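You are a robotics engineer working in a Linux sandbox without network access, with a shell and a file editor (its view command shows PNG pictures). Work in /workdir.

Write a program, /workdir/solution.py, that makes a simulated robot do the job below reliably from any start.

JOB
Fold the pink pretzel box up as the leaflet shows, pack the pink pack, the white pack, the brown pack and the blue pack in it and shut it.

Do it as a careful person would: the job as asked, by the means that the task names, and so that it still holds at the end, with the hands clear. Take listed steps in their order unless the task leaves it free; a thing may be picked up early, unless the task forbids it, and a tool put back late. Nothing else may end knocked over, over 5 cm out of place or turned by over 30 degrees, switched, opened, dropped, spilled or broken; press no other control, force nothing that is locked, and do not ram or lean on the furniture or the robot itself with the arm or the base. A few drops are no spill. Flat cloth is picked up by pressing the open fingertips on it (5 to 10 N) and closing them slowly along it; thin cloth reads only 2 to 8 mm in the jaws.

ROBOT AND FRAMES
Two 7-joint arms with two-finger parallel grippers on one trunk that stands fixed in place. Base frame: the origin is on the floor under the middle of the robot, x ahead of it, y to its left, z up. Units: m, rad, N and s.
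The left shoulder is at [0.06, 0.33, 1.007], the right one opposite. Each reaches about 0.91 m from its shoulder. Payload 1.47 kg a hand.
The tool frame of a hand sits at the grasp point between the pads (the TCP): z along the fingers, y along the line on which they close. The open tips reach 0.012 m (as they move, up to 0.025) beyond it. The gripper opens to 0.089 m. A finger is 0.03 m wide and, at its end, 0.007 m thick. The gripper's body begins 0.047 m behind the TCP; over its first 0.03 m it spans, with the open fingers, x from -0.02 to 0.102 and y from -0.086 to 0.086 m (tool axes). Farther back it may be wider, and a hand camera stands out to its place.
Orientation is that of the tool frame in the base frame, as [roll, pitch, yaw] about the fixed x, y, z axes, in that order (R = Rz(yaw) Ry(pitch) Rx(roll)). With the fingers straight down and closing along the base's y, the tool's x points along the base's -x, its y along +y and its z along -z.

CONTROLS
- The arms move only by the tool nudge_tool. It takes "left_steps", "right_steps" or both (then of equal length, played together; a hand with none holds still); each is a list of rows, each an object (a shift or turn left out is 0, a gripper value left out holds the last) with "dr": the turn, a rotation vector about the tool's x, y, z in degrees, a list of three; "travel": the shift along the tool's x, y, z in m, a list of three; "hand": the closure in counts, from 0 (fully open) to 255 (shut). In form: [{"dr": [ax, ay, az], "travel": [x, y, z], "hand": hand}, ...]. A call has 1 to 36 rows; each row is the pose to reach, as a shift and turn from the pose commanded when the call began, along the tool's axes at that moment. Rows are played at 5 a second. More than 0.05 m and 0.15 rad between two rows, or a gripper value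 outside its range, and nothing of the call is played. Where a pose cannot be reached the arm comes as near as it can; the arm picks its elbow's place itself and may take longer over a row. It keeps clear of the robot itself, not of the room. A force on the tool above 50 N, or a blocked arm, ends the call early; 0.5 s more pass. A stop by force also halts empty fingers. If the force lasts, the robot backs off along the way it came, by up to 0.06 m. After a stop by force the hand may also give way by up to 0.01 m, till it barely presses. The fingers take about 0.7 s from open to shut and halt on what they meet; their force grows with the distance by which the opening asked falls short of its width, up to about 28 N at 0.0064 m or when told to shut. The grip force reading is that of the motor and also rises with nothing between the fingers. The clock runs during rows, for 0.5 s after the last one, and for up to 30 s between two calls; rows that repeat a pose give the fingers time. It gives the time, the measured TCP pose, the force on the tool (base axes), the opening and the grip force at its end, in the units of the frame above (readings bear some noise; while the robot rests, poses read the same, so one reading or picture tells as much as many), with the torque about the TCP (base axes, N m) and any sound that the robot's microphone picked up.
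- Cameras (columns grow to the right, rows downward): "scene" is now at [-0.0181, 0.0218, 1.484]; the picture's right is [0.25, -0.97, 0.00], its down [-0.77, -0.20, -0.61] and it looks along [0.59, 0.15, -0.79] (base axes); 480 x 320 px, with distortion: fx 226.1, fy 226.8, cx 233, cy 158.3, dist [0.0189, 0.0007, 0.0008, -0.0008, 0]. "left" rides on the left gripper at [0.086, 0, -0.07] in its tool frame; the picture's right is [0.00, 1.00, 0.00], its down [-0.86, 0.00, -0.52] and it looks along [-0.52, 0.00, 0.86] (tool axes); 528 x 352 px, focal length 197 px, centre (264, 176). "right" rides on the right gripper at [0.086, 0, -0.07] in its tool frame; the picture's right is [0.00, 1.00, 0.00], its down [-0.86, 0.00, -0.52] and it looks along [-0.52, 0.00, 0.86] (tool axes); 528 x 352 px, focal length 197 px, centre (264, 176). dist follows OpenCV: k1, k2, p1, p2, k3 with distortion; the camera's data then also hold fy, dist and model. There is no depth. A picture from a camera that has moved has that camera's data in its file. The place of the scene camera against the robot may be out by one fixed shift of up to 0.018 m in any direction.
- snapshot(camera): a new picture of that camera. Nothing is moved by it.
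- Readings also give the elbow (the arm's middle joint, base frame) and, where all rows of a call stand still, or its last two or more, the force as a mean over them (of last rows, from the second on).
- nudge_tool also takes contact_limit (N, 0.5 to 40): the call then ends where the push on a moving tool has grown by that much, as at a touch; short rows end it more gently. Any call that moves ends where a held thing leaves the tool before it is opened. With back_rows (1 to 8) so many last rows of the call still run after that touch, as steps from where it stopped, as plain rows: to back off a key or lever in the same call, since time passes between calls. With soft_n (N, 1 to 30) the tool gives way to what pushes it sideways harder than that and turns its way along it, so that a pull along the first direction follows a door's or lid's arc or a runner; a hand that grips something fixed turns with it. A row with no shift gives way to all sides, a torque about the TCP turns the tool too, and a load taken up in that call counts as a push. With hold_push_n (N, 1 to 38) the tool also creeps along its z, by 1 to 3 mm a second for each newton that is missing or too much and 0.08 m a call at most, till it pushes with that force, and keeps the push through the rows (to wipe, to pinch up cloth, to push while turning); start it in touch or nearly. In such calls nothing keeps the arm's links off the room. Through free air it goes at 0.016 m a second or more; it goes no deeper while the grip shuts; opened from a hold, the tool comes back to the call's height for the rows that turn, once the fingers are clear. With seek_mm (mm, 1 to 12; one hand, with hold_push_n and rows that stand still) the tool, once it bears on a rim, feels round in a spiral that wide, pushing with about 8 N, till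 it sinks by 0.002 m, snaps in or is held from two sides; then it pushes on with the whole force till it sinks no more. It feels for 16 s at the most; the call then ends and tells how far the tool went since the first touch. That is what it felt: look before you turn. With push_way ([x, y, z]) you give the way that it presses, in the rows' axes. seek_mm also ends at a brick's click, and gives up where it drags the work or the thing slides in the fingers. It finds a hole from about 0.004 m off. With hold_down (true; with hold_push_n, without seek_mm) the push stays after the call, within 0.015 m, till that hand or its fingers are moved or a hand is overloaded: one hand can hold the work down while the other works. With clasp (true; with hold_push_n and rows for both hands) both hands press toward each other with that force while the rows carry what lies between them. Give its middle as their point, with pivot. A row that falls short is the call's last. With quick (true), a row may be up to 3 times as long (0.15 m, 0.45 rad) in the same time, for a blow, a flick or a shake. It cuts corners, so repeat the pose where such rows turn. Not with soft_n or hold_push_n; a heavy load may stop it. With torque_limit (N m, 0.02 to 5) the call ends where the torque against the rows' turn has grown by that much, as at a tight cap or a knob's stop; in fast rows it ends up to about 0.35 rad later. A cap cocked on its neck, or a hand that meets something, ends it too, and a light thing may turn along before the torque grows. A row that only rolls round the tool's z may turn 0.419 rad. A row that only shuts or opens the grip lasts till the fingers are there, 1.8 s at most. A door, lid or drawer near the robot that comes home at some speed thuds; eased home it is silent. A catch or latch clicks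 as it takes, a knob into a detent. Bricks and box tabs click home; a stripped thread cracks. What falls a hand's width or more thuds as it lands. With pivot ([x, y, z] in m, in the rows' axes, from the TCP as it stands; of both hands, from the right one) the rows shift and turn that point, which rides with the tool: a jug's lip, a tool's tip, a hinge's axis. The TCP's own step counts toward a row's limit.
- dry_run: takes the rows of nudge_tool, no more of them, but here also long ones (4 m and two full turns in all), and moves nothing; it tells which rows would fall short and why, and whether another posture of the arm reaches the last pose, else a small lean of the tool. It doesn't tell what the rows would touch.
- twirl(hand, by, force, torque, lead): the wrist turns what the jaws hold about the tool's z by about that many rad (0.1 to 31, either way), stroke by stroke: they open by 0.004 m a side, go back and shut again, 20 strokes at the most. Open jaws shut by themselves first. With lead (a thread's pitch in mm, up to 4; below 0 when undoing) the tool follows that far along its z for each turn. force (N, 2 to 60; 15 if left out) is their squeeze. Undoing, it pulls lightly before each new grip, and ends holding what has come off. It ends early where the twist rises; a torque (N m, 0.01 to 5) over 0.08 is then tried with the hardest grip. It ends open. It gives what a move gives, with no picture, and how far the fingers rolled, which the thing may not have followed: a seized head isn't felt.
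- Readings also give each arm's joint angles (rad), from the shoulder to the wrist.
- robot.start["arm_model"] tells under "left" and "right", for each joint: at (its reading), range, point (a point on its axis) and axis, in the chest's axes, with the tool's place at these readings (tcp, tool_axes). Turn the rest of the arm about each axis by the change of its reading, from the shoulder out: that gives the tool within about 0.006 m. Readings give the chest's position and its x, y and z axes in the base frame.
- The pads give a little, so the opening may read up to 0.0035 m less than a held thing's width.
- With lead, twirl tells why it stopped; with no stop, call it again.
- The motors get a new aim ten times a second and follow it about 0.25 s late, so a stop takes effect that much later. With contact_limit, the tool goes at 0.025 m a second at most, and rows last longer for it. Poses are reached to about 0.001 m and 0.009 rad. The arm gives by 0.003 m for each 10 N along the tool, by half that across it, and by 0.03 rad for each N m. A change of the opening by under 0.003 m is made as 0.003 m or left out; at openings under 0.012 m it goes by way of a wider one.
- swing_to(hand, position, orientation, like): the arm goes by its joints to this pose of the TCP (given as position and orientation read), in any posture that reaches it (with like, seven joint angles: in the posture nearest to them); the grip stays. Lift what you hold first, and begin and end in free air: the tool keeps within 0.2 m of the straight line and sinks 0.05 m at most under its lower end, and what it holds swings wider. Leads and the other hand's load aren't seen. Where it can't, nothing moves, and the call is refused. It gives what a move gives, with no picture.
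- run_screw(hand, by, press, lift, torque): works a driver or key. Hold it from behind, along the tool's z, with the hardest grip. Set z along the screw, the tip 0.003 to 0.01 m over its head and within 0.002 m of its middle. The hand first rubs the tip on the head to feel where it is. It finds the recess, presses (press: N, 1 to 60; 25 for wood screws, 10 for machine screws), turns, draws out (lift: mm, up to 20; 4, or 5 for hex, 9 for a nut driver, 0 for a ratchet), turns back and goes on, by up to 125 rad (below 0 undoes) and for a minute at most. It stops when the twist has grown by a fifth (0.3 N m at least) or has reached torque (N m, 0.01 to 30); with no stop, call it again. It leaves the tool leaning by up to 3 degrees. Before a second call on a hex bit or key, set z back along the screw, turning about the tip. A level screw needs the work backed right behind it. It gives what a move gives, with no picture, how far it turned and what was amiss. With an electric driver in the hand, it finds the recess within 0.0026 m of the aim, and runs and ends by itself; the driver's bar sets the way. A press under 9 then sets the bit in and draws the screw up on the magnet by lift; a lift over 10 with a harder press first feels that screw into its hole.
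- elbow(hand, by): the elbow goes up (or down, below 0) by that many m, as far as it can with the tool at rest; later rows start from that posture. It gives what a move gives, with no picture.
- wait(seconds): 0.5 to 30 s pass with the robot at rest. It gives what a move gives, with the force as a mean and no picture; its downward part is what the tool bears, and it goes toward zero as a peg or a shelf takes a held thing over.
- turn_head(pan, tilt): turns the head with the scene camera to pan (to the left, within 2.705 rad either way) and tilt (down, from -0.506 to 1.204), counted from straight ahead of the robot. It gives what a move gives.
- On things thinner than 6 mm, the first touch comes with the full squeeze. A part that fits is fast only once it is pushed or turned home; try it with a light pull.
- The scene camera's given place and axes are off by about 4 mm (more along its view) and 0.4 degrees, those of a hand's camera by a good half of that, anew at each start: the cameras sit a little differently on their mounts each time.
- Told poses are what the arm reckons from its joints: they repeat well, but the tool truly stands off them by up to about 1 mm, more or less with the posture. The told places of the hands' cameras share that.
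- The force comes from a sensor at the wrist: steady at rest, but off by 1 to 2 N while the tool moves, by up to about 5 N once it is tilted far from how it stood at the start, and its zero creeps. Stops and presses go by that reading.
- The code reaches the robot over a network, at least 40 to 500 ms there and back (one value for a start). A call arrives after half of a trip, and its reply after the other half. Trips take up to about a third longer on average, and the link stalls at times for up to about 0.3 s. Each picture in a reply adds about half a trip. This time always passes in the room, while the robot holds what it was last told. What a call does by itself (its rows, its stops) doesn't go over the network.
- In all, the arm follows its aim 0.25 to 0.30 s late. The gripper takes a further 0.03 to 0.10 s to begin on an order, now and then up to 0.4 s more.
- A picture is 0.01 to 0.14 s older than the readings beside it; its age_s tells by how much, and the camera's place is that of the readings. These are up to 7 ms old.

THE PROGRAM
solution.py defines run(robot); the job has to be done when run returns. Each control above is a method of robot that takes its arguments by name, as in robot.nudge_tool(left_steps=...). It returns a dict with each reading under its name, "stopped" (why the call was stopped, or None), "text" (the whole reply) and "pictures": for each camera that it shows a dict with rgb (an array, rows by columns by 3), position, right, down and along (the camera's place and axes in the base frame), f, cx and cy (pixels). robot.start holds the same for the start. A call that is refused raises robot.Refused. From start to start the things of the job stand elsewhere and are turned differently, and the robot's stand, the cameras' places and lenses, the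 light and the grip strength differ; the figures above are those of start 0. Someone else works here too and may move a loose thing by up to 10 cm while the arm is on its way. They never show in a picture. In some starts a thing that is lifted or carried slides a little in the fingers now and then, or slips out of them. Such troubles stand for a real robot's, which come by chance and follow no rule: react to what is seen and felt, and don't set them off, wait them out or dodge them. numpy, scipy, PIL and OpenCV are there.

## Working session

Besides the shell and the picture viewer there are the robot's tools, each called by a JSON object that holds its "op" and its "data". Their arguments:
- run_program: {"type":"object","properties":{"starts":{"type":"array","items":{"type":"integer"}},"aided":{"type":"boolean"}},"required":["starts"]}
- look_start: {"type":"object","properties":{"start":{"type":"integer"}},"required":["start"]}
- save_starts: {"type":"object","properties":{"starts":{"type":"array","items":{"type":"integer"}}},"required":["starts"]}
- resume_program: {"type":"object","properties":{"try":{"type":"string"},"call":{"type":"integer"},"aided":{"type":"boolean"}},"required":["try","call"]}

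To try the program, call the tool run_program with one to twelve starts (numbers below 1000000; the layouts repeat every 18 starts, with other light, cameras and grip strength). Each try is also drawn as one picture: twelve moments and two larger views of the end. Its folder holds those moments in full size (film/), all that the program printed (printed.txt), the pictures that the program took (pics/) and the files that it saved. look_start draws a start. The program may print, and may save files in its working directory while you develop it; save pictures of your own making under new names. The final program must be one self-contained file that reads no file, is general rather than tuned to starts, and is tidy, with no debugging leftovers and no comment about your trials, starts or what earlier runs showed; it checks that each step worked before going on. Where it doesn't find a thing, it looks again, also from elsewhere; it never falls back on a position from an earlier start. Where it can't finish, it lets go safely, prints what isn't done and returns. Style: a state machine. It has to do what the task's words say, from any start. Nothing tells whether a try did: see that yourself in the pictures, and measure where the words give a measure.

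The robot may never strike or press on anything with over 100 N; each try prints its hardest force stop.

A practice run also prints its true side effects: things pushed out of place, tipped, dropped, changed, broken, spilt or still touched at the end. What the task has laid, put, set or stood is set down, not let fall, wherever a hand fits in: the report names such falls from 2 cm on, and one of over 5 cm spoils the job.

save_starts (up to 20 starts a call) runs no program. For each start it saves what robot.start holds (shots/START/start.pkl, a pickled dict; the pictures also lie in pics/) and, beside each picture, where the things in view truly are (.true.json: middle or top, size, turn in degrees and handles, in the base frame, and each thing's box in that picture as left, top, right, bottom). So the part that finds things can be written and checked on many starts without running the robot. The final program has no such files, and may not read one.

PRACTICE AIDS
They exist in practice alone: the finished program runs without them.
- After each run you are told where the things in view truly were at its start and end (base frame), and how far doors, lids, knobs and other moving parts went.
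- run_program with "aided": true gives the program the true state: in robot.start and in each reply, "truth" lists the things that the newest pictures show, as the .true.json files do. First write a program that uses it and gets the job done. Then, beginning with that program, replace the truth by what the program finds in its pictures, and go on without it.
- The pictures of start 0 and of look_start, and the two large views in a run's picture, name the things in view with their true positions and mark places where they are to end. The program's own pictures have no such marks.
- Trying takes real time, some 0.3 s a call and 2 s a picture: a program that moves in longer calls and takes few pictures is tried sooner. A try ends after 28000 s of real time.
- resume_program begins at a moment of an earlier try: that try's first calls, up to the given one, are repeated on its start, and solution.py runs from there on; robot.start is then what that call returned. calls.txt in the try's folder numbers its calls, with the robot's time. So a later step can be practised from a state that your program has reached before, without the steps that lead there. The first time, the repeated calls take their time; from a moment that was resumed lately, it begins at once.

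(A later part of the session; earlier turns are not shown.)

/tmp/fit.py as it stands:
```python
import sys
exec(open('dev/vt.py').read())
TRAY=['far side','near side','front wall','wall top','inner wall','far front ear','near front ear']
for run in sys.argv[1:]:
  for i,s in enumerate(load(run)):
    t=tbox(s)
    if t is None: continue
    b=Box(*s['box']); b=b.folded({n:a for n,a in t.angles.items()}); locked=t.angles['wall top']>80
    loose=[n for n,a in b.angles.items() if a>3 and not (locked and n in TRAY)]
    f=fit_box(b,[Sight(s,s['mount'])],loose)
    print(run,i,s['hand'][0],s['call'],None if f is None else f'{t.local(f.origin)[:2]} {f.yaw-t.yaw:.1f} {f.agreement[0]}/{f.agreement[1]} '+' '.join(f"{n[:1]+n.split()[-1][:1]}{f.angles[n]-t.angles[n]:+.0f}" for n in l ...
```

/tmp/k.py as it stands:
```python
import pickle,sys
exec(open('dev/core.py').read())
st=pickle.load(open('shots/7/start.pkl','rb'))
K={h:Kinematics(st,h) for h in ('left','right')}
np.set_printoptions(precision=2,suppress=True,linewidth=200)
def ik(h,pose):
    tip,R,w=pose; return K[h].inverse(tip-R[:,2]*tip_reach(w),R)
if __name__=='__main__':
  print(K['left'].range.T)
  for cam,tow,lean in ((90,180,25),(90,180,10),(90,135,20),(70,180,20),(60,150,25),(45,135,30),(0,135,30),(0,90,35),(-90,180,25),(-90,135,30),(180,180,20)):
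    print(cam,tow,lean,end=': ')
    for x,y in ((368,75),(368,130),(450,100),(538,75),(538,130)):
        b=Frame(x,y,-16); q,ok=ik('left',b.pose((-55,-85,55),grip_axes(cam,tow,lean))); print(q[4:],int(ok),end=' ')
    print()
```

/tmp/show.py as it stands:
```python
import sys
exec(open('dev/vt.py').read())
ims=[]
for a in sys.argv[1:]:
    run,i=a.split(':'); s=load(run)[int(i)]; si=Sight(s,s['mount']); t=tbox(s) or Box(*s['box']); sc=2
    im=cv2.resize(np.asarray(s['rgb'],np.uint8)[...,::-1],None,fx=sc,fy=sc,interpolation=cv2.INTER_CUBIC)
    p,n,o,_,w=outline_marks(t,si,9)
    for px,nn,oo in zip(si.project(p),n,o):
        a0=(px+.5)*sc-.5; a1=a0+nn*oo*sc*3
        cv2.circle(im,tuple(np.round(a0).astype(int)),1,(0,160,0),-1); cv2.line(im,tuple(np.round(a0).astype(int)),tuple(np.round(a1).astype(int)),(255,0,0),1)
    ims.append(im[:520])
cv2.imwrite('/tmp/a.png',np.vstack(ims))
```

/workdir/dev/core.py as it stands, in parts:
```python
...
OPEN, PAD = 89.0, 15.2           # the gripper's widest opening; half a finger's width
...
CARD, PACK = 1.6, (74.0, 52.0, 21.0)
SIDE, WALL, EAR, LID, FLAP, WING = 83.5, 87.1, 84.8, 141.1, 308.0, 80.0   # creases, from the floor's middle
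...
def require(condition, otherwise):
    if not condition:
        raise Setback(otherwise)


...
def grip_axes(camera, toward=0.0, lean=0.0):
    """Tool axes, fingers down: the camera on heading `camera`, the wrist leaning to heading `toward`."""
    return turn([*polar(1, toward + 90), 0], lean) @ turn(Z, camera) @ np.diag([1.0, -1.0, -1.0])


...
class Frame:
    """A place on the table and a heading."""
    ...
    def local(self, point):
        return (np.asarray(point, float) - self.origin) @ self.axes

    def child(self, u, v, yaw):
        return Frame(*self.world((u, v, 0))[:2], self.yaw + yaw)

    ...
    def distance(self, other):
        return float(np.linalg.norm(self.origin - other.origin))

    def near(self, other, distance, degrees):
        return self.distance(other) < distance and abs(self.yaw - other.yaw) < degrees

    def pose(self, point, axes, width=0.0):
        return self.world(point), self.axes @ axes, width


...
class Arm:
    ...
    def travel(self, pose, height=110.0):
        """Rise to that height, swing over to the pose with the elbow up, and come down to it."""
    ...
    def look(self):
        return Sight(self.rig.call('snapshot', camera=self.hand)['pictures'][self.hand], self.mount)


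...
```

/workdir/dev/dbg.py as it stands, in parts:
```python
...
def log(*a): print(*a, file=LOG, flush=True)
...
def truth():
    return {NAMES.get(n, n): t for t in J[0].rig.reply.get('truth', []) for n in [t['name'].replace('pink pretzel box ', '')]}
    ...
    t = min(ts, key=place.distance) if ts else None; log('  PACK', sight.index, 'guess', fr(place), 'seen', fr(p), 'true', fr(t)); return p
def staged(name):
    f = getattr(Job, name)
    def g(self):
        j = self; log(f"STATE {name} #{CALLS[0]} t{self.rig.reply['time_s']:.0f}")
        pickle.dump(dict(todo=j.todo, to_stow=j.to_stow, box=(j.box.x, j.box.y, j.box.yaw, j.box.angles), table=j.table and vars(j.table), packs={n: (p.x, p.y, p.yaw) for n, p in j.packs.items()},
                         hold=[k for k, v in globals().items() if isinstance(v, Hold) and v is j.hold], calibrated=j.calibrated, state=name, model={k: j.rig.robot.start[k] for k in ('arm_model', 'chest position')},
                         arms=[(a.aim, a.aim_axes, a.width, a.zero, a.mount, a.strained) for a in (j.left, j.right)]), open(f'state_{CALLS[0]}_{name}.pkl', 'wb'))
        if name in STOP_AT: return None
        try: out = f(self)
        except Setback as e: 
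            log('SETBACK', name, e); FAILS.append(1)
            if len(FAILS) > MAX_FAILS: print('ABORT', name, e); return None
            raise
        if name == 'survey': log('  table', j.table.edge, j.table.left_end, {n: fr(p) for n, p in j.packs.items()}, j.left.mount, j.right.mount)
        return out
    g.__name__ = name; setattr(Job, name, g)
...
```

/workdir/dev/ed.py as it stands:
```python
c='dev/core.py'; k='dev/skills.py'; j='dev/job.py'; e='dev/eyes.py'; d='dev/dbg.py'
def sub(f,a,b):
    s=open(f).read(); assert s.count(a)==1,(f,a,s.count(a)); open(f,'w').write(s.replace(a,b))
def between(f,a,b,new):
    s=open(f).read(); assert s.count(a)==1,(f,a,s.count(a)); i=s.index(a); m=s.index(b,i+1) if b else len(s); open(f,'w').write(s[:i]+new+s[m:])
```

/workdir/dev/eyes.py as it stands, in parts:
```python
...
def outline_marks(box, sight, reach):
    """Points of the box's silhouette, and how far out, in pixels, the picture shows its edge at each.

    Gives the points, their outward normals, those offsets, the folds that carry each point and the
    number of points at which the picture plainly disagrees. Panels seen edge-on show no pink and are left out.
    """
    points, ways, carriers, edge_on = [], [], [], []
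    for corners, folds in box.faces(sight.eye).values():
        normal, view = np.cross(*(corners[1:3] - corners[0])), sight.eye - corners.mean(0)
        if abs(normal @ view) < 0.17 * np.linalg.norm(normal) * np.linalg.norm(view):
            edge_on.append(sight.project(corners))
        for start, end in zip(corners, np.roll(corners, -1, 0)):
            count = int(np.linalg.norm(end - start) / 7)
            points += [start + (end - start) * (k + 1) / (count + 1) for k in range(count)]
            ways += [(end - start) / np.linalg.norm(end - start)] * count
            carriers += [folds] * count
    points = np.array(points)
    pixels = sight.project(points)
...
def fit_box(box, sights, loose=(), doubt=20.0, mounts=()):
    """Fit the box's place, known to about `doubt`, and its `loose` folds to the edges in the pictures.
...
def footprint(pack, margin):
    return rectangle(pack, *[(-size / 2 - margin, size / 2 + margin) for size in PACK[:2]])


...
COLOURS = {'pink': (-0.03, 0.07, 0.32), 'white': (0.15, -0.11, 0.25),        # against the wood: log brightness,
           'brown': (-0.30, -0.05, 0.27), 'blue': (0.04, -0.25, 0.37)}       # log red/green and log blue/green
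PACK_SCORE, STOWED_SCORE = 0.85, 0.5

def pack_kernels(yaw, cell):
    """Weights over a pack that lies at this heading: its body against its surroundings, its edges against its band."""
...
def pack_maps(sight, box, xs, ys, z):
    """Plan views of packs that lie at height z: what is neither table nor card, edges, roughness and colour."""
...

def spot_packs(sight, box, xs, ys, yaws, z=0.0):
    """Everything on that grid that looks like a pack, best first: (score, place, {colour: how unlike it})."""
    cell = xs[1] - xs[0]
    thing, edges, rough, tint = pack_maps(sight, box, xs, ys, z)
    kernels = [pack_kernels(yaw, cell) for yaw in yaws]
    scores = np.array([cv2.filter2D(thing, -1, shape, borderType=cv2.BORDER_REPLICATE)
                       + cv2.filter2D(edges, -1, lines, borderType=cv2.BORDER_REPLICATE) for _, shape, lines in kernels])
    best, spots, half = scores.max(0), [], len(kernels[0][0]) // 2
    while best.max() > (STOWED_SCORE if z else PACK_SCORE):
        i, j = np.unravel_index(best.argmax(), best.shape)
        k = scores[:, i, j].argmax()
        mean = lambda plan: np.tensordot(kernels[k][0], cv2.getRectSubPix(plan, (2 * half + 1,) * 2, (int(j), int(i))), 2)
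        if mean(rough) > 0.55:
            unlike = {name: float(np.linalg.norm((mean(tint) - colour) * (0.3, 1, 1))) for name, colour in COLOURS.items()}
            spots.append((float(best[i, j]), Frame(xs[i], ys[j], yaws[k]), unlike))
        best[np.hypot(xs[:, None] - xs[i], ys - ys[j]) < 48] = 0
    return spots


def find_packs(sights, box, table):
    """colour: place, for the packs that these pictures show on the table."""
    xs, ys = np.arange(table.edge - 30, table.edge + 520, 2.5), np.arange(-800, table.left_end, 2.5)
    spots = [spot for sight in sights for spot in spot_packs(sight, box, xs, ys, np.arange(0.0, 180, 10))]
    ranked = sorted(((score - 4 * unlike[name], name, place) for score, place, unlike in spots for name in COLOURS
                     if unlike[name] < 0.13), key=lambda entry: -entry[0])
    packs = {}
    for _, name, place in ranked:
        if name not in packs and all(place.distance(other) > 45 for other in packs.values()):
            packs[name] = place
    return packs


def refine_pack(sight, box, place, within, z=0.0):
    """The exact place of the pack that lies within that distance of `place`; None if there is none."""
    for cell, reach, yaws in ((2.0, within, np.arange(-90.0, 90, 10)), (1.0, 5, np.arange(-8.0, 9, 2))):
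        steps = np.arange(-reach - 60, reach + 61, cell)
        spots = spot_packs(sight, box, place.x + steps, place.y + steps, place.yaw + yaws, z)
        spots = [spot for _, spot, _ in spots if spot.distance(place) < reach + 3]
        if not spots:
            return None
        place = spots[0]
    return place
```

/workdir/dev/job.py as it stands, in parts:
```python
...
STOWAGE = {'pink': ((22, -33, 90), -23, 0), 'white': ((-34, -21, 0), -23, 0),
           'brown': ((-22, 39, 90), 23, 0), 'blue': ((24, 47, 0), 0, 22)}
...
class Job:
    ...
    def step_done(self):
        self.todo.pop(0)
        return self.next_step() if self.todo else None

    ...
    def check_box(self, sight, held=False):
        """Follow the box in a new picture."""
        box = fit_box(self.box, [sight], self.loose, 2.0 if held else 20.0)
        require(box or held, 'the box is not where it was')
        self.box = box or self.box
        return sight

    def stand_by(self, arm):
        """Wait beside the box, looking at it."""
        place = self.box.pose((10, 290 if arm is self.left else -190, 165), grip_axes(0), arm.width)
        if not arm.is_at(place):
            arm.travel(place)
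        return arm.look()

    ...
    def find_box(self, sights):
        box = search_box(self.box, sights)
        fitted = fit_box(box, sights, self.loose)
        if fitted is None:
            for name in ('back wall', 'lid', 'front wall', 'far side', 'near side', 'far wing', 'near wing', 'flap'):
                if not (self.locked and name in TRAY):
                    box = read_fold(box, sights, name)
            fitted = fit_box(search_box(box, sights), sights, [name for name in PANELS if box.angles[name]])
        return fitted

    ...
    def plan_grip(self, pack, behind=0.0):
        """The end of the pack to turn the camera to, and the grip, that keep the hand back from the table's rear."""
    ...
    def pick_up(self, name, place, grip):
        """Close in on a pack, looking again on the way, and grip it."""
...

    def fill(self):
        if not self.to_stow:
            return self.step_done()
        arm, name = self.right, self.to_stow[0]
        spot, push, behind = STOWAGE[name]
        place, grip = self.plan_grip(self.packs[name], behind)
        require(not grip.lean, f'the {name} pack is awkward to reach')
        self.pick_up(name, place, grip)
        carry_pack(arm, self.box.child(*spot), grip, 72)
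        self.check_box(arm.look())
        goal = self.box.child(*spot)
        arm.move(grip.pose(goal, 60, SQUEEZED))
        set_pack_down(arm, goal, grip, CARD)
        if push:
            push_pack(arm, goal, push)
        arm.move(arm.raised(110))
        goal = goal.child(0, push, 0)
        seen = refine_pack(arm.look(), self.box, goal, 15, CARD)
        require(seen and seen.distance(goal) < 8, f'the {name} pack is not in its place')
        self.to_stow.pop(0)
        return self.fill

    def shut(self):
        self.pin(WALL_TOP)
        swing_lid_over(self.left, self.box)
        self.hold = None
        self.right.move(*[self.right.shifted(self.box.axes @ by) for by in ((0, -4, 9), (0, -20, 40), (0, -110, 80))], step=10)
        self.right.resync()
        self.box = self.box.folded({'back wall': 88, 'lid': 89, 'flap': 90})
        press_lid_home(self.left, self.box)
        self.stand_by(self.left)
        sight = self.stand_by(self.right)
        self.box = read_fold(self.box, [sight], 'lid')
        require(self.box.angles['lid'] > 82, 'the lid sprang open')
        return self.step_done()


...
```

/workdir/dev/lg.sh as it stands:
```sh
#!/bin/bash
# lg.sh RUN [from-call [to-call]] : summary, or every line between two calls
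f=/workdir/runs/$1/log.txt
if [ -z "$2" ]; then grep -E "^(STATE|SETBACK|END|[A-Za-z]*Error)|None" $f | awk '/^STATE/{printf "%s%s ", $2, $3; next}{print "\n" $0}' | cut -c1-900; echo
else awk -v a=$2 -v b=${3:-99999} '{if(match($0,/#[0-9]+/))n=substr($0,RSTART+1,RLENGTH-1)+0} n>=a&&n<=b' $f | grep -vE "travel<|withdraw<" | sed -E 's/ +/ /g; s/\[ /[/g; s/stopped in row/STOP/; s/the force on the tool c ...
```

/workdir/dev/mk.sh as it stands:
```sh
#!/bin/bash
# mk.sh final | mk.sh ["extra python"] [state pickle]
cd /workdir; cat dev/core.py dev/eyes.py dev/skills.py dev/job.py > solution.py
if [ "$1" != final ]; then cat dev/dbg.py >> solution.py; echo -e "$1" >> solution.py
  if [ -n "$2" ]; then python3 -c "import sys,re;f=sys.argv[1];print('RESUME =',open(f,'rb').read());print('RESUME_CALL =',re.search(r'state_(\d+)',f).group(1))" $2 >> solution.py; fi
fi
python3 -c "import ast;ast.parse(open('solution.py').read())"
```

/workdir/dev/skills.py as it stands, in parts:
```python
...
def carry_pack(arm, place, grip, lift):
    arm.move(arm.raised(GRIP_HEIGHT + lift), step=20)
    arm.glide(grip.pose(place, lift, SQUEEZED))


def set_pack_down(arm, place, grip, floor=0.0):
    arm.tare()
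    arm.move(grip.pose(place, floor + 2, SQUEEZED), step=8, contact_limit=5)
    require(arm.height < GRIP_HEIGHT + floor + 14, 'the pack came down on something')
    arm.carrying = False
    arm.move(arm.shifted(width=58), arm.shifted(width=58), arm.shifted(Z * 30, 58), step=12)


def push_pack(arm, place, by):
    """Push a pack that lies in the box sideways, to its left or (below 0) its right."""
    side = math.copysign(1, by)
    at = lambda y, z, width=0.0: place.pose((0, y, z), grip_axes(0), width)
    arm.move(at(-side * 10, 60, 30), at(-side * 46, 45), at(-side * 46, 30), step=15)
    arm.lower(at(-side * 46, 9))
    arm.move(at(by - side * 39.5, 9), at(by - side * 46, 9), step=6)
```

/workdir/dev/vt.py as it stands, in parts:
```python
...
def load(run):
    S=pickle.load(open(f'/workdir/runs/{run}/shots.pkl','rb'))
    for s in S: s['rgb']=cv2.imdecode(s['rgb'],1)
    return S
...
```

View /tmp/a.png

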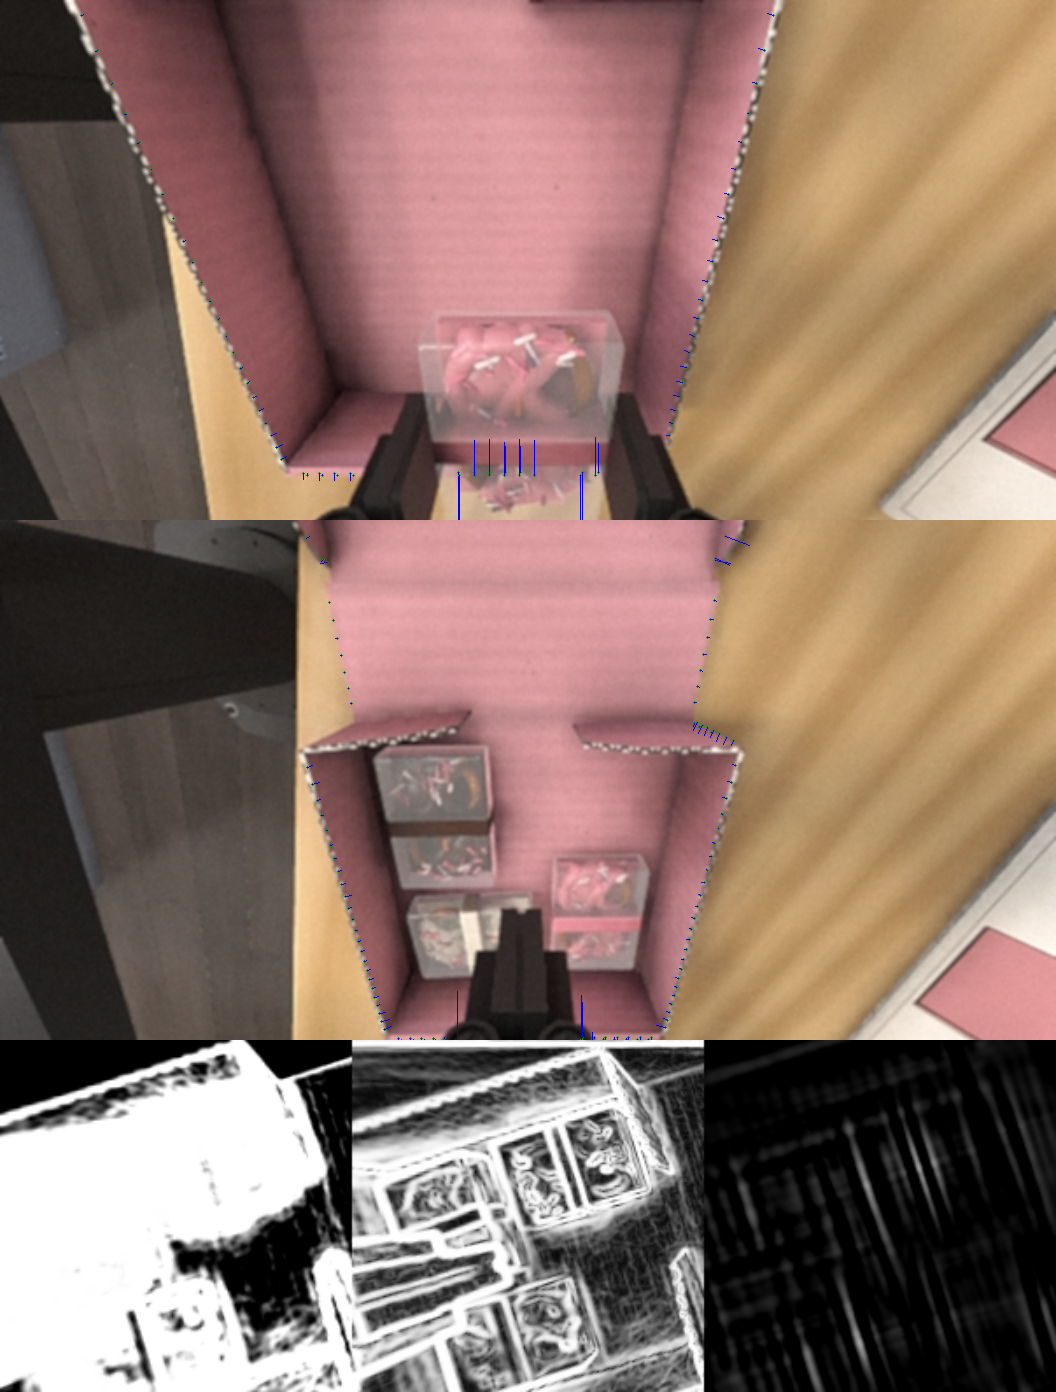

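```bash
cd /workdir && python3 - <<'EOF'
exec(open('dev/ed.py').read())
between(e,"def spot_packs","def find_packs",'''def spot_packs(sight, box, xs, ys, yaws, z=0.0):
    """Everything on that grid that looks like a pack, best first: (score, place, {colour: how unlike it}).

    In the box, at a height z, a pack does not stand out from its surroundings and is known by its edges alone.
    """
    cell = xs[1] - xs[0]
    thing, edges, rough, tint = pack_maps(sight, box, xs, ys, z)
    kernels = [pack_kernels(yaw, cell) for yaw in yaws]
    match = lambda plan, kernel: cv2.filter2D(plan, -1, kernel, borderType=cv2.BORDER_REPLICATE)
    scores = np.array([match(edges, lines) + (0 if z else match(thing, shape)) for _, shape, lines in kernels])
    best, spots, half = scores.max(0), [], len(kernels[0][0]) // 2
    while best.max() > (STOWED_SCORE if z else PACK_SCORE):
        i, j = np.unravel_index(best.argmax(), best.shape)
        k = scores[:, i, j].argmax()
        mean = lambda plan: np.tensordot(kernels[k][0], cv2.getRectSubPix(plan, (2 * half + 1,) * 2, (int(j), int(i))), 2)
        if mean(rough) > 0.55:
            unlike = {name: float(np.linalg.norm((mean(tint) - colour) * (0.3, 1, 1))) for name, colour in COLOURS.items()}
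            spots.append((float(best[i, j]), Frame(xs[i], ys[j], yaws[k]), unlike))
        best[np.hypot(xs[:, None] - xs[i], ys - ys[j]) < 48] = 0
    return spots


''')
between(e,"def refine_pack",None,'''def find_stowed(sight, box):
    """The places of the packs that lie on the box's floor."""
    steps = np.arange(-130.0, 131)
    spots = spot_packs(sight, box, box.x + steps, box.y + steps, box.yaw + np.arange(0.0, 180, 5), CARD)
    return [place for _, place, _ in spots if np.abs(box.local(footprint(place, 0))).max() < WALL + 5]


def refine_pack(sight, box, place, within):
    """The exact place of the pack that lies within that distance of `place`; None if there is none."""
    for cell, reach, yaws in ((2.0, within, np.arange(-90.0, 90, 10)), (1.0, 5, np.arange(-8.0, 9, 2))):
        steps = np.arange(-reach - 60, reach + 61, cell)
        spots = spot_packs(sight, box, place.x + steps, place.y + steps, place.yaw + yaws)
        spots = [spot for _, spot, _ in spots if spot.distance(place) < reach + 3]
        if not spots:
            return None
        place = spots[0]
    return place
''')
sub(e,"STOWED_SCORE = 0.85, 0.5","STOWED_SCORE = 0.85, 0.42")
between(j,"    def fill(self):","    def shut",'''    def look_inside(self):
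        """Look straight down into the box; gives the places of the packs on its floor."""
        self.right.travel(self.box.pose((0, -55, 115), grip_axes(90, 270, 20), OPEN))
        return find_stowed(self.check_box(self.right.look()), self.box)

    def fill(self):
        arm = self.right
        self.look_inside()
        while self.to_stow:
            name = self.to_stow[0]
            spot, push, behind = STOWAGE[name]
            place, grip = self.plan_grip(self.packs[name], behind)
            require(not grip.lean, f'the {name} pack is awkward to reach')
            self.pick_up(name, place, grip)
            goal = self.box.child(*spot)
            carry_pack(arm, goal, grip, 66)
            seen = fit_box(self.box, [self.stand_by(self.left)], self.loose)
            require(seen and seen.near(self.box, 5, 2.5), 'the box has moved')
            set_pack_down(arm, goal, grip, CARD)
            if push:
                push_pack(arm, goal, push)
            require(any(place.distance(goal.child(0, push, 0)) < 10 for place in self.look_inside()),
                    f'the {name} pack is not in its place')
            self.to_stow.pop(0)
        return self.step_done()

''')
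sub(d,"def staged(name):","""_stowed = find_stowed
def find_stowed(sight, box):
    ps = _stowed(sight, box); loc = lambda p: f'[{box.local(p.origin)[0]:.0f} {box.local(p.origin)[1]:.0f} {(p.yaw - box.yaw + 45) % 180 - 45:.0f}]'
    ts = [Frame(t['centre'][0] * 1000, t['centre'][1] * 1000, t['yaw'] + 90) for n, t in truth().items() if n.endswith('pack')]
    log('  STOWED', sight.index, *map(loc, ps), 'true', *[loc(t) for t in ts if t.distance(box) < 110]); return ps
def staged(name):""")
EOF
dev/mk.sh "MAX_FAILS=0" runs/054_start7/state_336_fill.pkl
```

```text
(no output)
```

{"op": "resume_program", "data": {"try": "054_start7", "call": 336, "aided": true}}

```text
start 7: the program ran to its end; ended at 608 s after 34 calls; force stops 0; side effects: wb pack white is still touched; picture: runs/058_start7/film.png
truly, at the start (base frame, m): pink pretzel box middle [0.465, 0.055, 0.741], turned 6.0 degrees; pink pack middle [0.476, -0.217, 0.75], turned -96.0 degrees; pink pretzel box inside top [0.465, 0.056, 0.742], turned 6.0 degrees; white pack middle [0.384, -0.176, 0.75], turned 12.0 degrees; brown pack middle [0.593, -0.194, 0.75], turned 177.0 degrees; blue pack middle [0.692, -0.148, 0.75], turned -115.0 degrees; pink pretzel box left side middle [0.355, 0.044, 0.741], turned to -0.0 degrees (shut 90.0, open 0.0); pink pretzel box left front ear middle [0.366, -0.069, 0.741], turned to 0.0 degrees (shut 90.0, open 0.0); pink pretzel box left back ear middle [0.344, 0.157, 0.741], turned to 0.0 degrees (shut 90.0, open 0.0); pink pretzel box front wall middle [0.476, -0.059, 0.741], turned to -0.0 degrees (shut 90.0, open 0.0); pink pretzel box back wall middle [0.454, 0.168, 0.741], turned to -0.0 degrees (shut 90.0, open 0.0); pink pretzel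 box wall top middle [0.479, -0.088, 0.741], turned to -0.0 degrees (shut 90.0, open 0.0); pink pretzel box inner wall middle [0.481, -0.117, 0.741], turned to -0.0 degrees (shut 90.0, open 0.0); pink pretzel box right side middle [0.575, 0.065, 0.741], turned to 0.0 degrees (shut 90.0, open 0.0); pink pretzel box right front ear middle [0.586, -0.048, 0.741], turned to -0.0 degrees (shut 90.0, open 0.0); pink pretzel box right back ear middle [0.564, 0.178, 0.741], turned to 0.0 degrees (shut 90.0, open 0.0)
truly, at the end (base frame, m): pink pretzel box middle [0.485, 0.02, 0.741], turned 18.0 degrees; pink pack middle [0.537, 0.001, 0.752], turned 17.0 degrees; pink pretzel box inside top [0.484, 0.021, 0.742], turned 18.0 degrees; white pack middle [0.46, -0.01, 0.819], turned -73.0 degrees; brown pack middle [0.595, -0.28, 0.75], turned -179.0 degrees; blue pack middle [0.692, -0.148, 0.75], turned -115.0 degrees; pink pretzel box wall top middle [0.51, -0.061, 0.795], turned to 85.9 degrees (shut 90.0, open 0.0); pink pretzel box left side middle [0.405, -0.006, 0.768], turned to 89.1 degrees (shut 90.0, open 0.0); pink pretzel box inner wall middle [0.51, -0.059, 0.769], turned to 93.3 degrees (shut 90.0, open 0.0); pink pretzel box front wall middle [0.511, -0.063, 0.768], turned to 89.5 degrees (shut 90.0, open 0.0); pink pretzel box left back ear middle [0.406, 0.087, 0.768], turned to 84.0 degrees (shut 90.0, open 0.0); pink pretzel box right side middle [0.565, 0.045, 0.768], turned to 89.5 degrees (shut 90.0, open 0.0); pink pretzel box lid flap middle [0.391, 0.315, 0.766], turned to 86.4 degrees (shut 90.0, open 0.0); pink pretzel box right back ear middle [0.512, 0.117, 0.768], turned to 90.3 degrees (shut 90.0, open 0.0); pink pretzel box back wall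 middle [0.45, 0.129, 0.741], turned to -0.0 degrees (shut 90.0, open 0.0); pink pretzel box right lid wing middle [0.492, 0.261, 0.764], turned to 90.0 degrees (shut 90.0, open 0.0)
truly, parts that move: pink pretzel box left side turns from 90 (shut) to 0 (open) degrees: -0 at the start, -0 to 89.1 on the way, 89.1 at the end; pink pretzel box left front ear turns from 90 (shut) to 0 (open) degrees: 0 at the start, 0 to 89.6 on the way, 89.6 at the end; pink pretzel box left back ear turns from 90 (shut) to 0 (open) degrees: 0 at the start, 0 to 84 on the way, 84 at the end; pink pretzel box front wall turns from 90 (shut) to 0 (open) degrees: -0 at the start, -0 to 89.5 on the way, 89.5 at the end; pink pretzel box back wall turns from 90 (shut) to 0 (open) degrees: -0 at the start, -0 to -0 on the way, -0 at the end; pink pretzel box wall top turns from 90 (shut) to 0 (open) degrees: -0 at the start, -0 to 85.9 on the way, 85.9 at the end; pink pretzel box inner wall turns from 90 (shut) to 0 (open) degrees: -0 at the start, -0 to 93.3 on the way, 93.3 at the end; pink pretzel box right side turns from 90 (shut) to 0 (open) degrees: 0 at the start, 0 to 89.5 on the way, 89.5 at the end
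ABORT fill the box has moved
Not done: not every pack is in the box, the lid is not shut.
```

```bash
cd /workdir && dev/lg.sh $(ls runs | tail -1) 336 560 | grep -vE "take_pack|pick_up|push_pack"
```

```text
STATE fill #336 t561
 #337 t564 r look_inside<fill [0.2 -54.5 114.9] F[0.2 0.3 0.2] w0.0 wt=86 iw=93 fw=90 nfe=90 fs=90 ns=89 fl=86 fw=90 nw=90 
 FIT [0] [485 19 17.4] [81, 81] err [-0.1 -1. ] -0.0 fl=87(86) fbe=92(90) fw=101(90) nbe=88(84) nw=92 
 STOWED 0 true
 PACK 1 guess [476 -215 -10.0] seen [476 -216 -6.0] true [476 -217 -6.0]
 PACK 2 guess [476 -216 -6.0] seen [476 -216 -6.0] true [476 -217 -6.0]
 #348 t577 r carry_pack<fill [-79.2 -221.6 76.1] F[-0.1 -0.2 -0.5] w52.0 
 #349 t580 r glide<carry_pack [22.6 -33. 76.1] F[0.2 -0.3 -0.4] w52.0 
 FIT [3] [485 20 19.2] [90, 116] err [0.7 0.1] 1.6 fl=87(86) fbe=92(90) fw=102 nbe=89(84) nw=97 
 #351 t584 r set_pack_down<fill [22. -32.9 13.6] F[-0.1 0.1 0. ] w52.0 
 #352 t585 r set_pack_down<fill [21.9 -33.5 41.6] F[0.1 0.2 0.1] w57.6 
 #357 t593 r look_inside<fill [0.8 -55.2 115.5] F[-0.2 -0. 0.1] w0.0 
 FIT [4] [485 19 17.4] [72, 72] err [-0.1 -0.8] -0.0 fl=87(86) fbe=93(90) fw=101(90) nbe=88(84) nw=92 
 STOWED 4 [43 -33 90] true [44 -33 90]
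 PACK 5 guess [395 -335 0.0] seen [394 -335 0.0] true [395 -336 0.0]
 PACK 6 guess [394 -335 0.0] seen [394 -335 0.0] true [395 -336 0.0]
 #368 t606 r carry_pack<fill [-192.7 -310.6 76.2] F[0. 0.1 -0.2] w52.0 
 #369 t608 r glide<carry_pack [-34.1 -20.4 76. ] F[0.3 -0.1 0.1] w52.0 
 FIT [7] None [] err [485 20 17.6] 
SETBACK fill the box has moved
END 608.1 ['fill', 'shut']
```

```bash
cd /workdir && python3 - <<'EOF'
exec(open('dev/ed.py').read())
sub(e,"< 0.17 * np.linalg.norm(normal)","< 0.2 * np.linalg.norm(normal)")
import pickle
f='runs/054_start7/state_336_fill.pkl'; s=pickle.load(open(f,'rb')); s['box'][3]['far wing']=91.0; pickle.dump(s,open(f,'wb'))
EOF
python3 /tmp/fit.py 058_start7 | grep " l "
dev/mk.sh "MAX_FAILS=0" runs/054_start7/state_336_fill.pkl
```

```text
058_start7 3 l 350 [1.66 0.49] 1.9 82/109 ff+0 fe+0 fw+1 ne+1 nw+5
058_start7 7 l 370 [ 1.31 -0.1 ] 0.3 70/70 ff+0 fe+0 fw+0 ne+1 nw-2
```

{"op": "resume_program", "data": {"try": "054_start7", "call": 336, "aided": true}}

```text
start 7: the program ran to its end; ended at 735 s after 113 calls; force stops 0; side effects: none; picture: runs/059_start7/film.png
truly, at the start (base frame, m): pink pretzel box middle [0.465, 0.055, 0.741], turned 6.0 degrees; pink pack middle [0.476, -0.217, 0.75], turned -96.0 degrees; pink pretzel box inside top [0.465, 0.056, 0.742], turned 6.0 degrees; white pack middle [0.384, -0.176, 0.75], turned 12.0 degrees; brown pack middle [0.593, -0.194, 0.75], turned 177.0 degrees; blue pack middle [0.692, -0.148, 0.75], turned -115.0 degrees; pink pretzel box left side middle [0.355, 0.044, 0.741], turned to -0.0 degrees (shut 90.0, open 0.0); pink pretzel box left front ear middle [0.366, -0.069, 0.741], turned to 0.0 degrees (shut 90.0, open 0.0); pink pretzel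 box left back ear middle [0.344, 0.157, 0.741], turned to 0.0 degrees (shut 90.0, open 0.0); pink pretzel box front wall middle [0.476, -0.059, 0.741], turned to -0.0 degrees (shut 90.0, open 0.0); pink pretzel box back wall middle [0.454, 0.168, 0.741], turned to -0.0 degrees (shut 90.0, open 0.0); pink pretzel box wall top middle [0.479, -0.088, 0.741], turned to -0.0 degrees (shut 90.0, open 0.0); pink pretzel box inner wall middle [0.481, -0.117, 0.741], turned to -0.0 degrees (shut 90.0, open 0.0); pink pretzel box right side middle [0.575, 0.065, 0.741], turned to 0.0 degrees (shut 90.0, open 0.0); pink pretzel box right front ear middle [0.586, -0.048, 0.741], turned to -0.0 degrees (shut 90.0, open 0.0); pink pretzel box right back ear middle [0.564, 0.178, 0.741], turned to 0.0 degrees (shut 90.0, open 0.0)
truly, at the end (base frame, m): pink pretzel box middle [0.485, 0.02, 0.741], turned 18.0 degrees; pink pretzel box wall top middle [0.511, -0.061, 0.795], turned to 85.9 degrees (shut 90.0, open 0.0); pink pretzel box lid flap middle [0.509, -0.055, 0.781], turned to 90.1 degrees (shut 90.0, open 0.0); pink pretzel box front wall middle [0.511, -0.064, 0.768], turned to 89.5 degrees (shut 90.0, open 0.0); pink pretzel box lid middle [0.483, 0.025, 0.8], turned to 89.2 degrees (shut 90.0, open 0.0); pink pretzel box right lid wing middle [0.561, 0.045, 0.778], turned to 90.0 degrees (shut 90.0, open 0.0); pink pretzel box right side middle [0.565, 0.045, 0.768], turned to 89.5 degrees (shut 90.0, open 0.0); pink pretzel box left lid wing middle [0.408, -0.004, 0.778], turned to 89.6 degrees (shut 90.0, open 0.0); pink pretzel box back wall middle [0.458, 0.104, 0.768], turned to 87.6 degrees (shut 90.0, open 0.0); pink pretzel box left side middle [0.405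, -0.006, 0.768], turned to 89.4 degrees (shut 90.0, open 0.0); pink pretzel box right back ear middle [0.512, 0.117, 0.768], turned to 89.5 degrees (shut 90.0, open 0.0); white tray middle [0.56, -0.44, 0.75], turned -90.0 degrees; small fountain tier middle [0.575, 0.57, 0.753], turned -90.0 degrees; green snack cup middle [0.435, 0.655, 0.759], turned -90.0 degrees; box leaflet middle [0.847, 0.154, 0.873], turned -80.0 degrees; fountain tower middle [0.585, 0.675, 0.807], turned -90.0 degrees
truly, parts that move: pink pretzel box left side turns from 90 (shut) to 0 (open) degrees: -0 at the start, -0 to 89.4 on the way, 89.4 at the end; pink pretzel box left front ear turns from 90 (shut) to 0 (open) degrees: 0 at the start, 0 to 89.6 on the way, 89.6 at the end; pink pretzel box left back ear turns from 90 (shut) to 0 (open) degrees: 0 at the start, 0 to 90 on the way, 89.9 at the end; pink pretzel box front wall turns from 90 (shut) to 0 (open) degrees: -0 at the start, -0 to 89.5 on the way, 89.5 at the end; pink pretzel box back wall turns from 90 (shut) to 0 (open) degrees: -0 at the start, -0 to 90.5 on the way, 87.6 at the end; pink pretzel box wall top turns from 90 (shut) to 0 (open) degrees: -0 at the start, -0 to 85.9 on the way, 85.9 at the end; pink pretzel box inner wall turns from 90 (shut) to 0 (open) degrees: -0 at the start, -0 to 93.3 on the way, 93.3 at the end; pink pretzel box right side turns from 90 (shut) to 0 (open) degrees: 0 at the start, 0 to 89.5 on the way, 89.5 at the end
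Done.
```

```bash
cd /workdir && dev/lg.sh $(ls runs | tail -1) 358 560 | grep -vE "take_pack|pick_up|push_pack|carry_pack|PACK"
```

```text
 FIT [4] [485 19 17.4] [73, 73] err [-0. -0.8] -0.0 fl=87(86) fbe=93(90) fw=91(90) nbe=87(84) nw=92 
 STOWED 4 [42 -33 90] true [43 -33 90]
 FIT [7] [485 20 17.7] [69, 69] err [0.6 0. ] 0.1 fl=87(86) fbe=93(90) fw=91(90) nbe=88(84) nw=89 
 #371 t610 r set_pack_down<fill [-34.3 -20.5 13.7] F[-0.2 -0. 0.1] w52.0 
 #372 t612 r set_pack_down<fill [-34.4 -21.2 42.5] F[-0.3 -0.2 0. ] w57.6 
 #377 t622 r look_inside<fill [0.2 -55.2 115.3] F[-0.5 0.1 0.1] w0.0 
 FIT [8] [485 19 17.5] [71, 71] err [-0.3 -0.8] -0.0 fl=87(86) fbe=94(90) fw=91(90) nbe=87(84) nw=92(90) 
 STOWED 8 [-32 -43 0] [43 -32 90] true [44 -33 90] [-32 -44 3]
 FIT [11] [485 20 17.6] [64, 64] err [0.6 -0.3] 0.0 fl=87(86) fbe=94(90) fw=91(90) nbe=88(84) nw=89 
 #391 t642 r set_pack_down<fill [-22.4 39.3 13.5] F[0. 0. 0.2] w52.0 
 #392 t643 r set_pack_down<fill [-21.9 38.9 42. ] F[0.2 0.2 0.6] w57.6 
 #397 t651 r look_inside<fill [-0.1 -55.4 114.9] F[-0.4 -0.1 0.6] w0.0 
 FIT [12] [485 19 17.4] [92, 92] err [-0.2 -1.4] -0.0 fl=87(86) fbe=90(90) fw=91(90) nbe=85(84) nw=92(90) 
 STOWED 12 [-32 -43 0] [42 -32 90] [-44 38 95] true [43 -32 90] [-32 -43 3] [-44 38 94]
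 FIT [15] [485 20 17.6] [72, 73] err [0.7 -0.2] 0.1 fl=87(86) fbe=91(90) fw=91(90) nbe=86(84) nw=89 
 #411 t671 r set_pack_down<fill [2.1 46.7 14.3] F[-0.2 0.2 0.1] w52.0 
 #412 t673 r set_pack_down<fill [1.6 47.4 42.1] F[-0.2 0.3 0.3] w58.0 
 #414 t677 r look_inside<fill [0.3 -55.4 114.6] F[-0.2 0.3 0.3] w58.0 
 FIT [16] [485 19 17.4] [79, 79] err [-0.2 -1.1] -0.1 fl=87(86) fbe=92(90) fw=91(90) nbe=87(84) nw=92(90) 
 STOWED 16 [-32 -43 0] [24 45 0] [43 -32 90] [-43 37 95] true [44 -32 90] [-32 -43 3] [-44 38 94] [25 46 -0]
STATE shut #416 t679
 FIT [17] [485 20 17.6] [73, 73] err [0.6 -0.3] 0.1 fl=87(86) fbe=92(90) fw=91(90) nbe=87(84) nw=89 
 #418 t683 r pin<shut [0.1 -94. 109.2] F[-0.3 0.3 0.4] w88.7 
 FIT [18] [485 20 17.6] [72, 72] err [0.6 -0.2] 0.1 fl=87(86) fbe=91(90) fw=91(90) nbe=88 nw=89(90) 
 #420 t684 r apply<pin [-0.2 -94.5 76. ] F[-0.1 0.3 0.1] w88.7 
 #421 t686 r lower<apply [0.4 -94.5 59.6] F[-0.1 -0.1 0.4] w88.7 
 #422 t688 r press<settle_on [0.3 -94.2 53.9] F[-2.7 -0.7 6. ] w89.3 
 #423 t688 r settle_on<apply [-1.9 -95.1 53.6] F[1.5 0.6 3.9] w89.3 
 #424 t691 r press<settle_on [-1.7 -95. 53.2] F[-1.4 -0.6 11.9] w89.3 
 #425 t691 r settle_on<apply [-1.9 -95.1 53.2] F[-1.2 0.5 11.7] w89.3 
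 #426 t693 r press<settle_on [-1.9 -95. 53.2] F[-0.9 0.5 11.6] w89.3 
 FIT [19] [485 20 17.5] [73, 73] err [0.5 -0.3] 0.0 fl=87(86) fbe=91(90) fw=91(90) nbe=89 nw=88(90) 
 #428 t695 l swing_lid_over<shut [-72.4 334.1 109.6] F[0. 0.1 0. ] w88.4 
 #430 t698 l lower<swing_lid_over [-72. 330.4 -17. ] F[-0.1 0. -0.4] w0.0 
 #431 t699 l swing_lid_over<shut [-71.7 309.8 -17.3] F[-0.2 0.1 -0.1] w0.0 
 #432 t705 l swing_lid_over<shut [-30.2 142. 163.1] F[-0.1 0.1 -0.2] w0.0 li=40 nbe=87 
 #433 t710 l swing_lid_over<shut [0.2 94. 50. ] F[-0.4 0.5 -1. ] w0.0 bw=88 nbe=90 li=25 
 #434 t712 l swing_lid_over<shut [0.1 83.9 67.1] F[-0.1 0.3 -0.1] w0.0 li=29 
 #435 t712 l swing_lid_over<shut [0.4 76.3 70.6] F[-0.3 0.2 -0.2] w0.0 li=40 bw=90 
 #436 t713 l swing_lid_over<shut [0.1 65.2 72.9] F[-0.1 0.3 0.3] w0.0 li=53 
 #437 t715 l swing_lid_over<shut [0.7 47.7 75.7] F[0.1 0.5 0.3] w0.0 li=63 
 #438 t716 l swing_lid_over<shut [-0.2 31.2 76.9] F[-1. 0.7 0.5] w0.0 fl=95 li=69 
 #439 t717 l swing_lid_over<shut [-0.1 19.7 74.4] F[-0.6 0.4 0.5] w0.0 fl=98 li=74 
 #440 t718 l swing_lid_over<shut [0.3 13.9 69.2] F[-0.3 0.5 0.1] w0.0 li=79 
 #441 t722 r shut<g [-4.7 -206.2 126. ] F[-0.2 0.2 0.4] w88.7 
 #442 t724 l press_lid_home<shut [0.4 -55.3 67.6] F[-0.5 0.1 -0.4] w0.0 fl=94 li=85 
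 #443 t727 l press<press_lid_home [0.4 -55.6 50.6] F[-2.3 2.5 8.6] w0.0 fl=89 li=92 
 #446 t732 l stand_by<shut [10.6 288.9 165.1] F[0.1 -0. 0.3] w0.0 
 #448 t735 r stand_by<shut [10. -190. 164.6] F[0. 0.1 0.6] w88.7 
 READ [21] lid 88.0 89.2
END 734.7 []
```

```bash
cd /workdir && python3 /tmp/show.py 058_start7:3 && python3 - <<'EOF'
import cv2,numpy as np
a=cv2.imread('/tmp/a.png'); f=cv2.imread('/workdir/runs/059_start7/film.png')[600:]
cv2.imwrite('/tmp/a.png',np.vstack([a,cv2.resize(f,(1056,330))]))
EOF
cp /tmp/fit.py /tmp/show.py /tmp/k.py dev/
```

```text
(no output)
```

View /tmp/a.png

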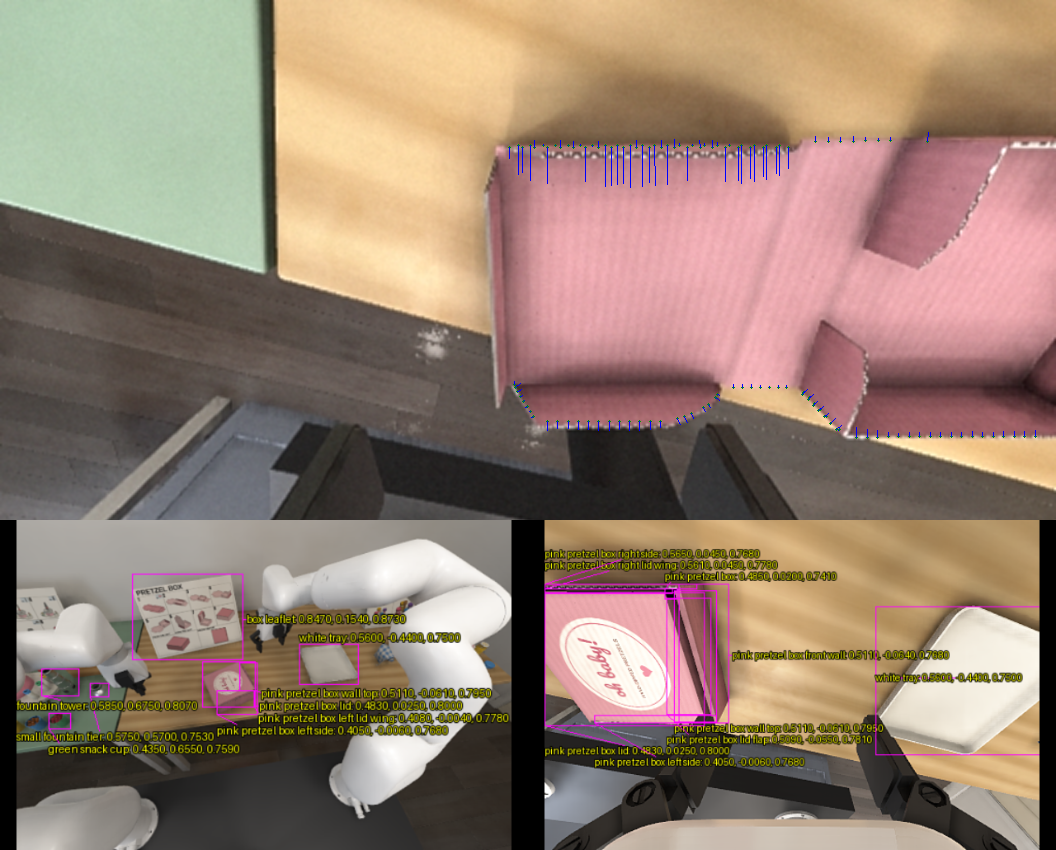

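```bash
cd /workdir && dev/mk.sh "MAX_FAILS=3"
```

```text
(no output)
```

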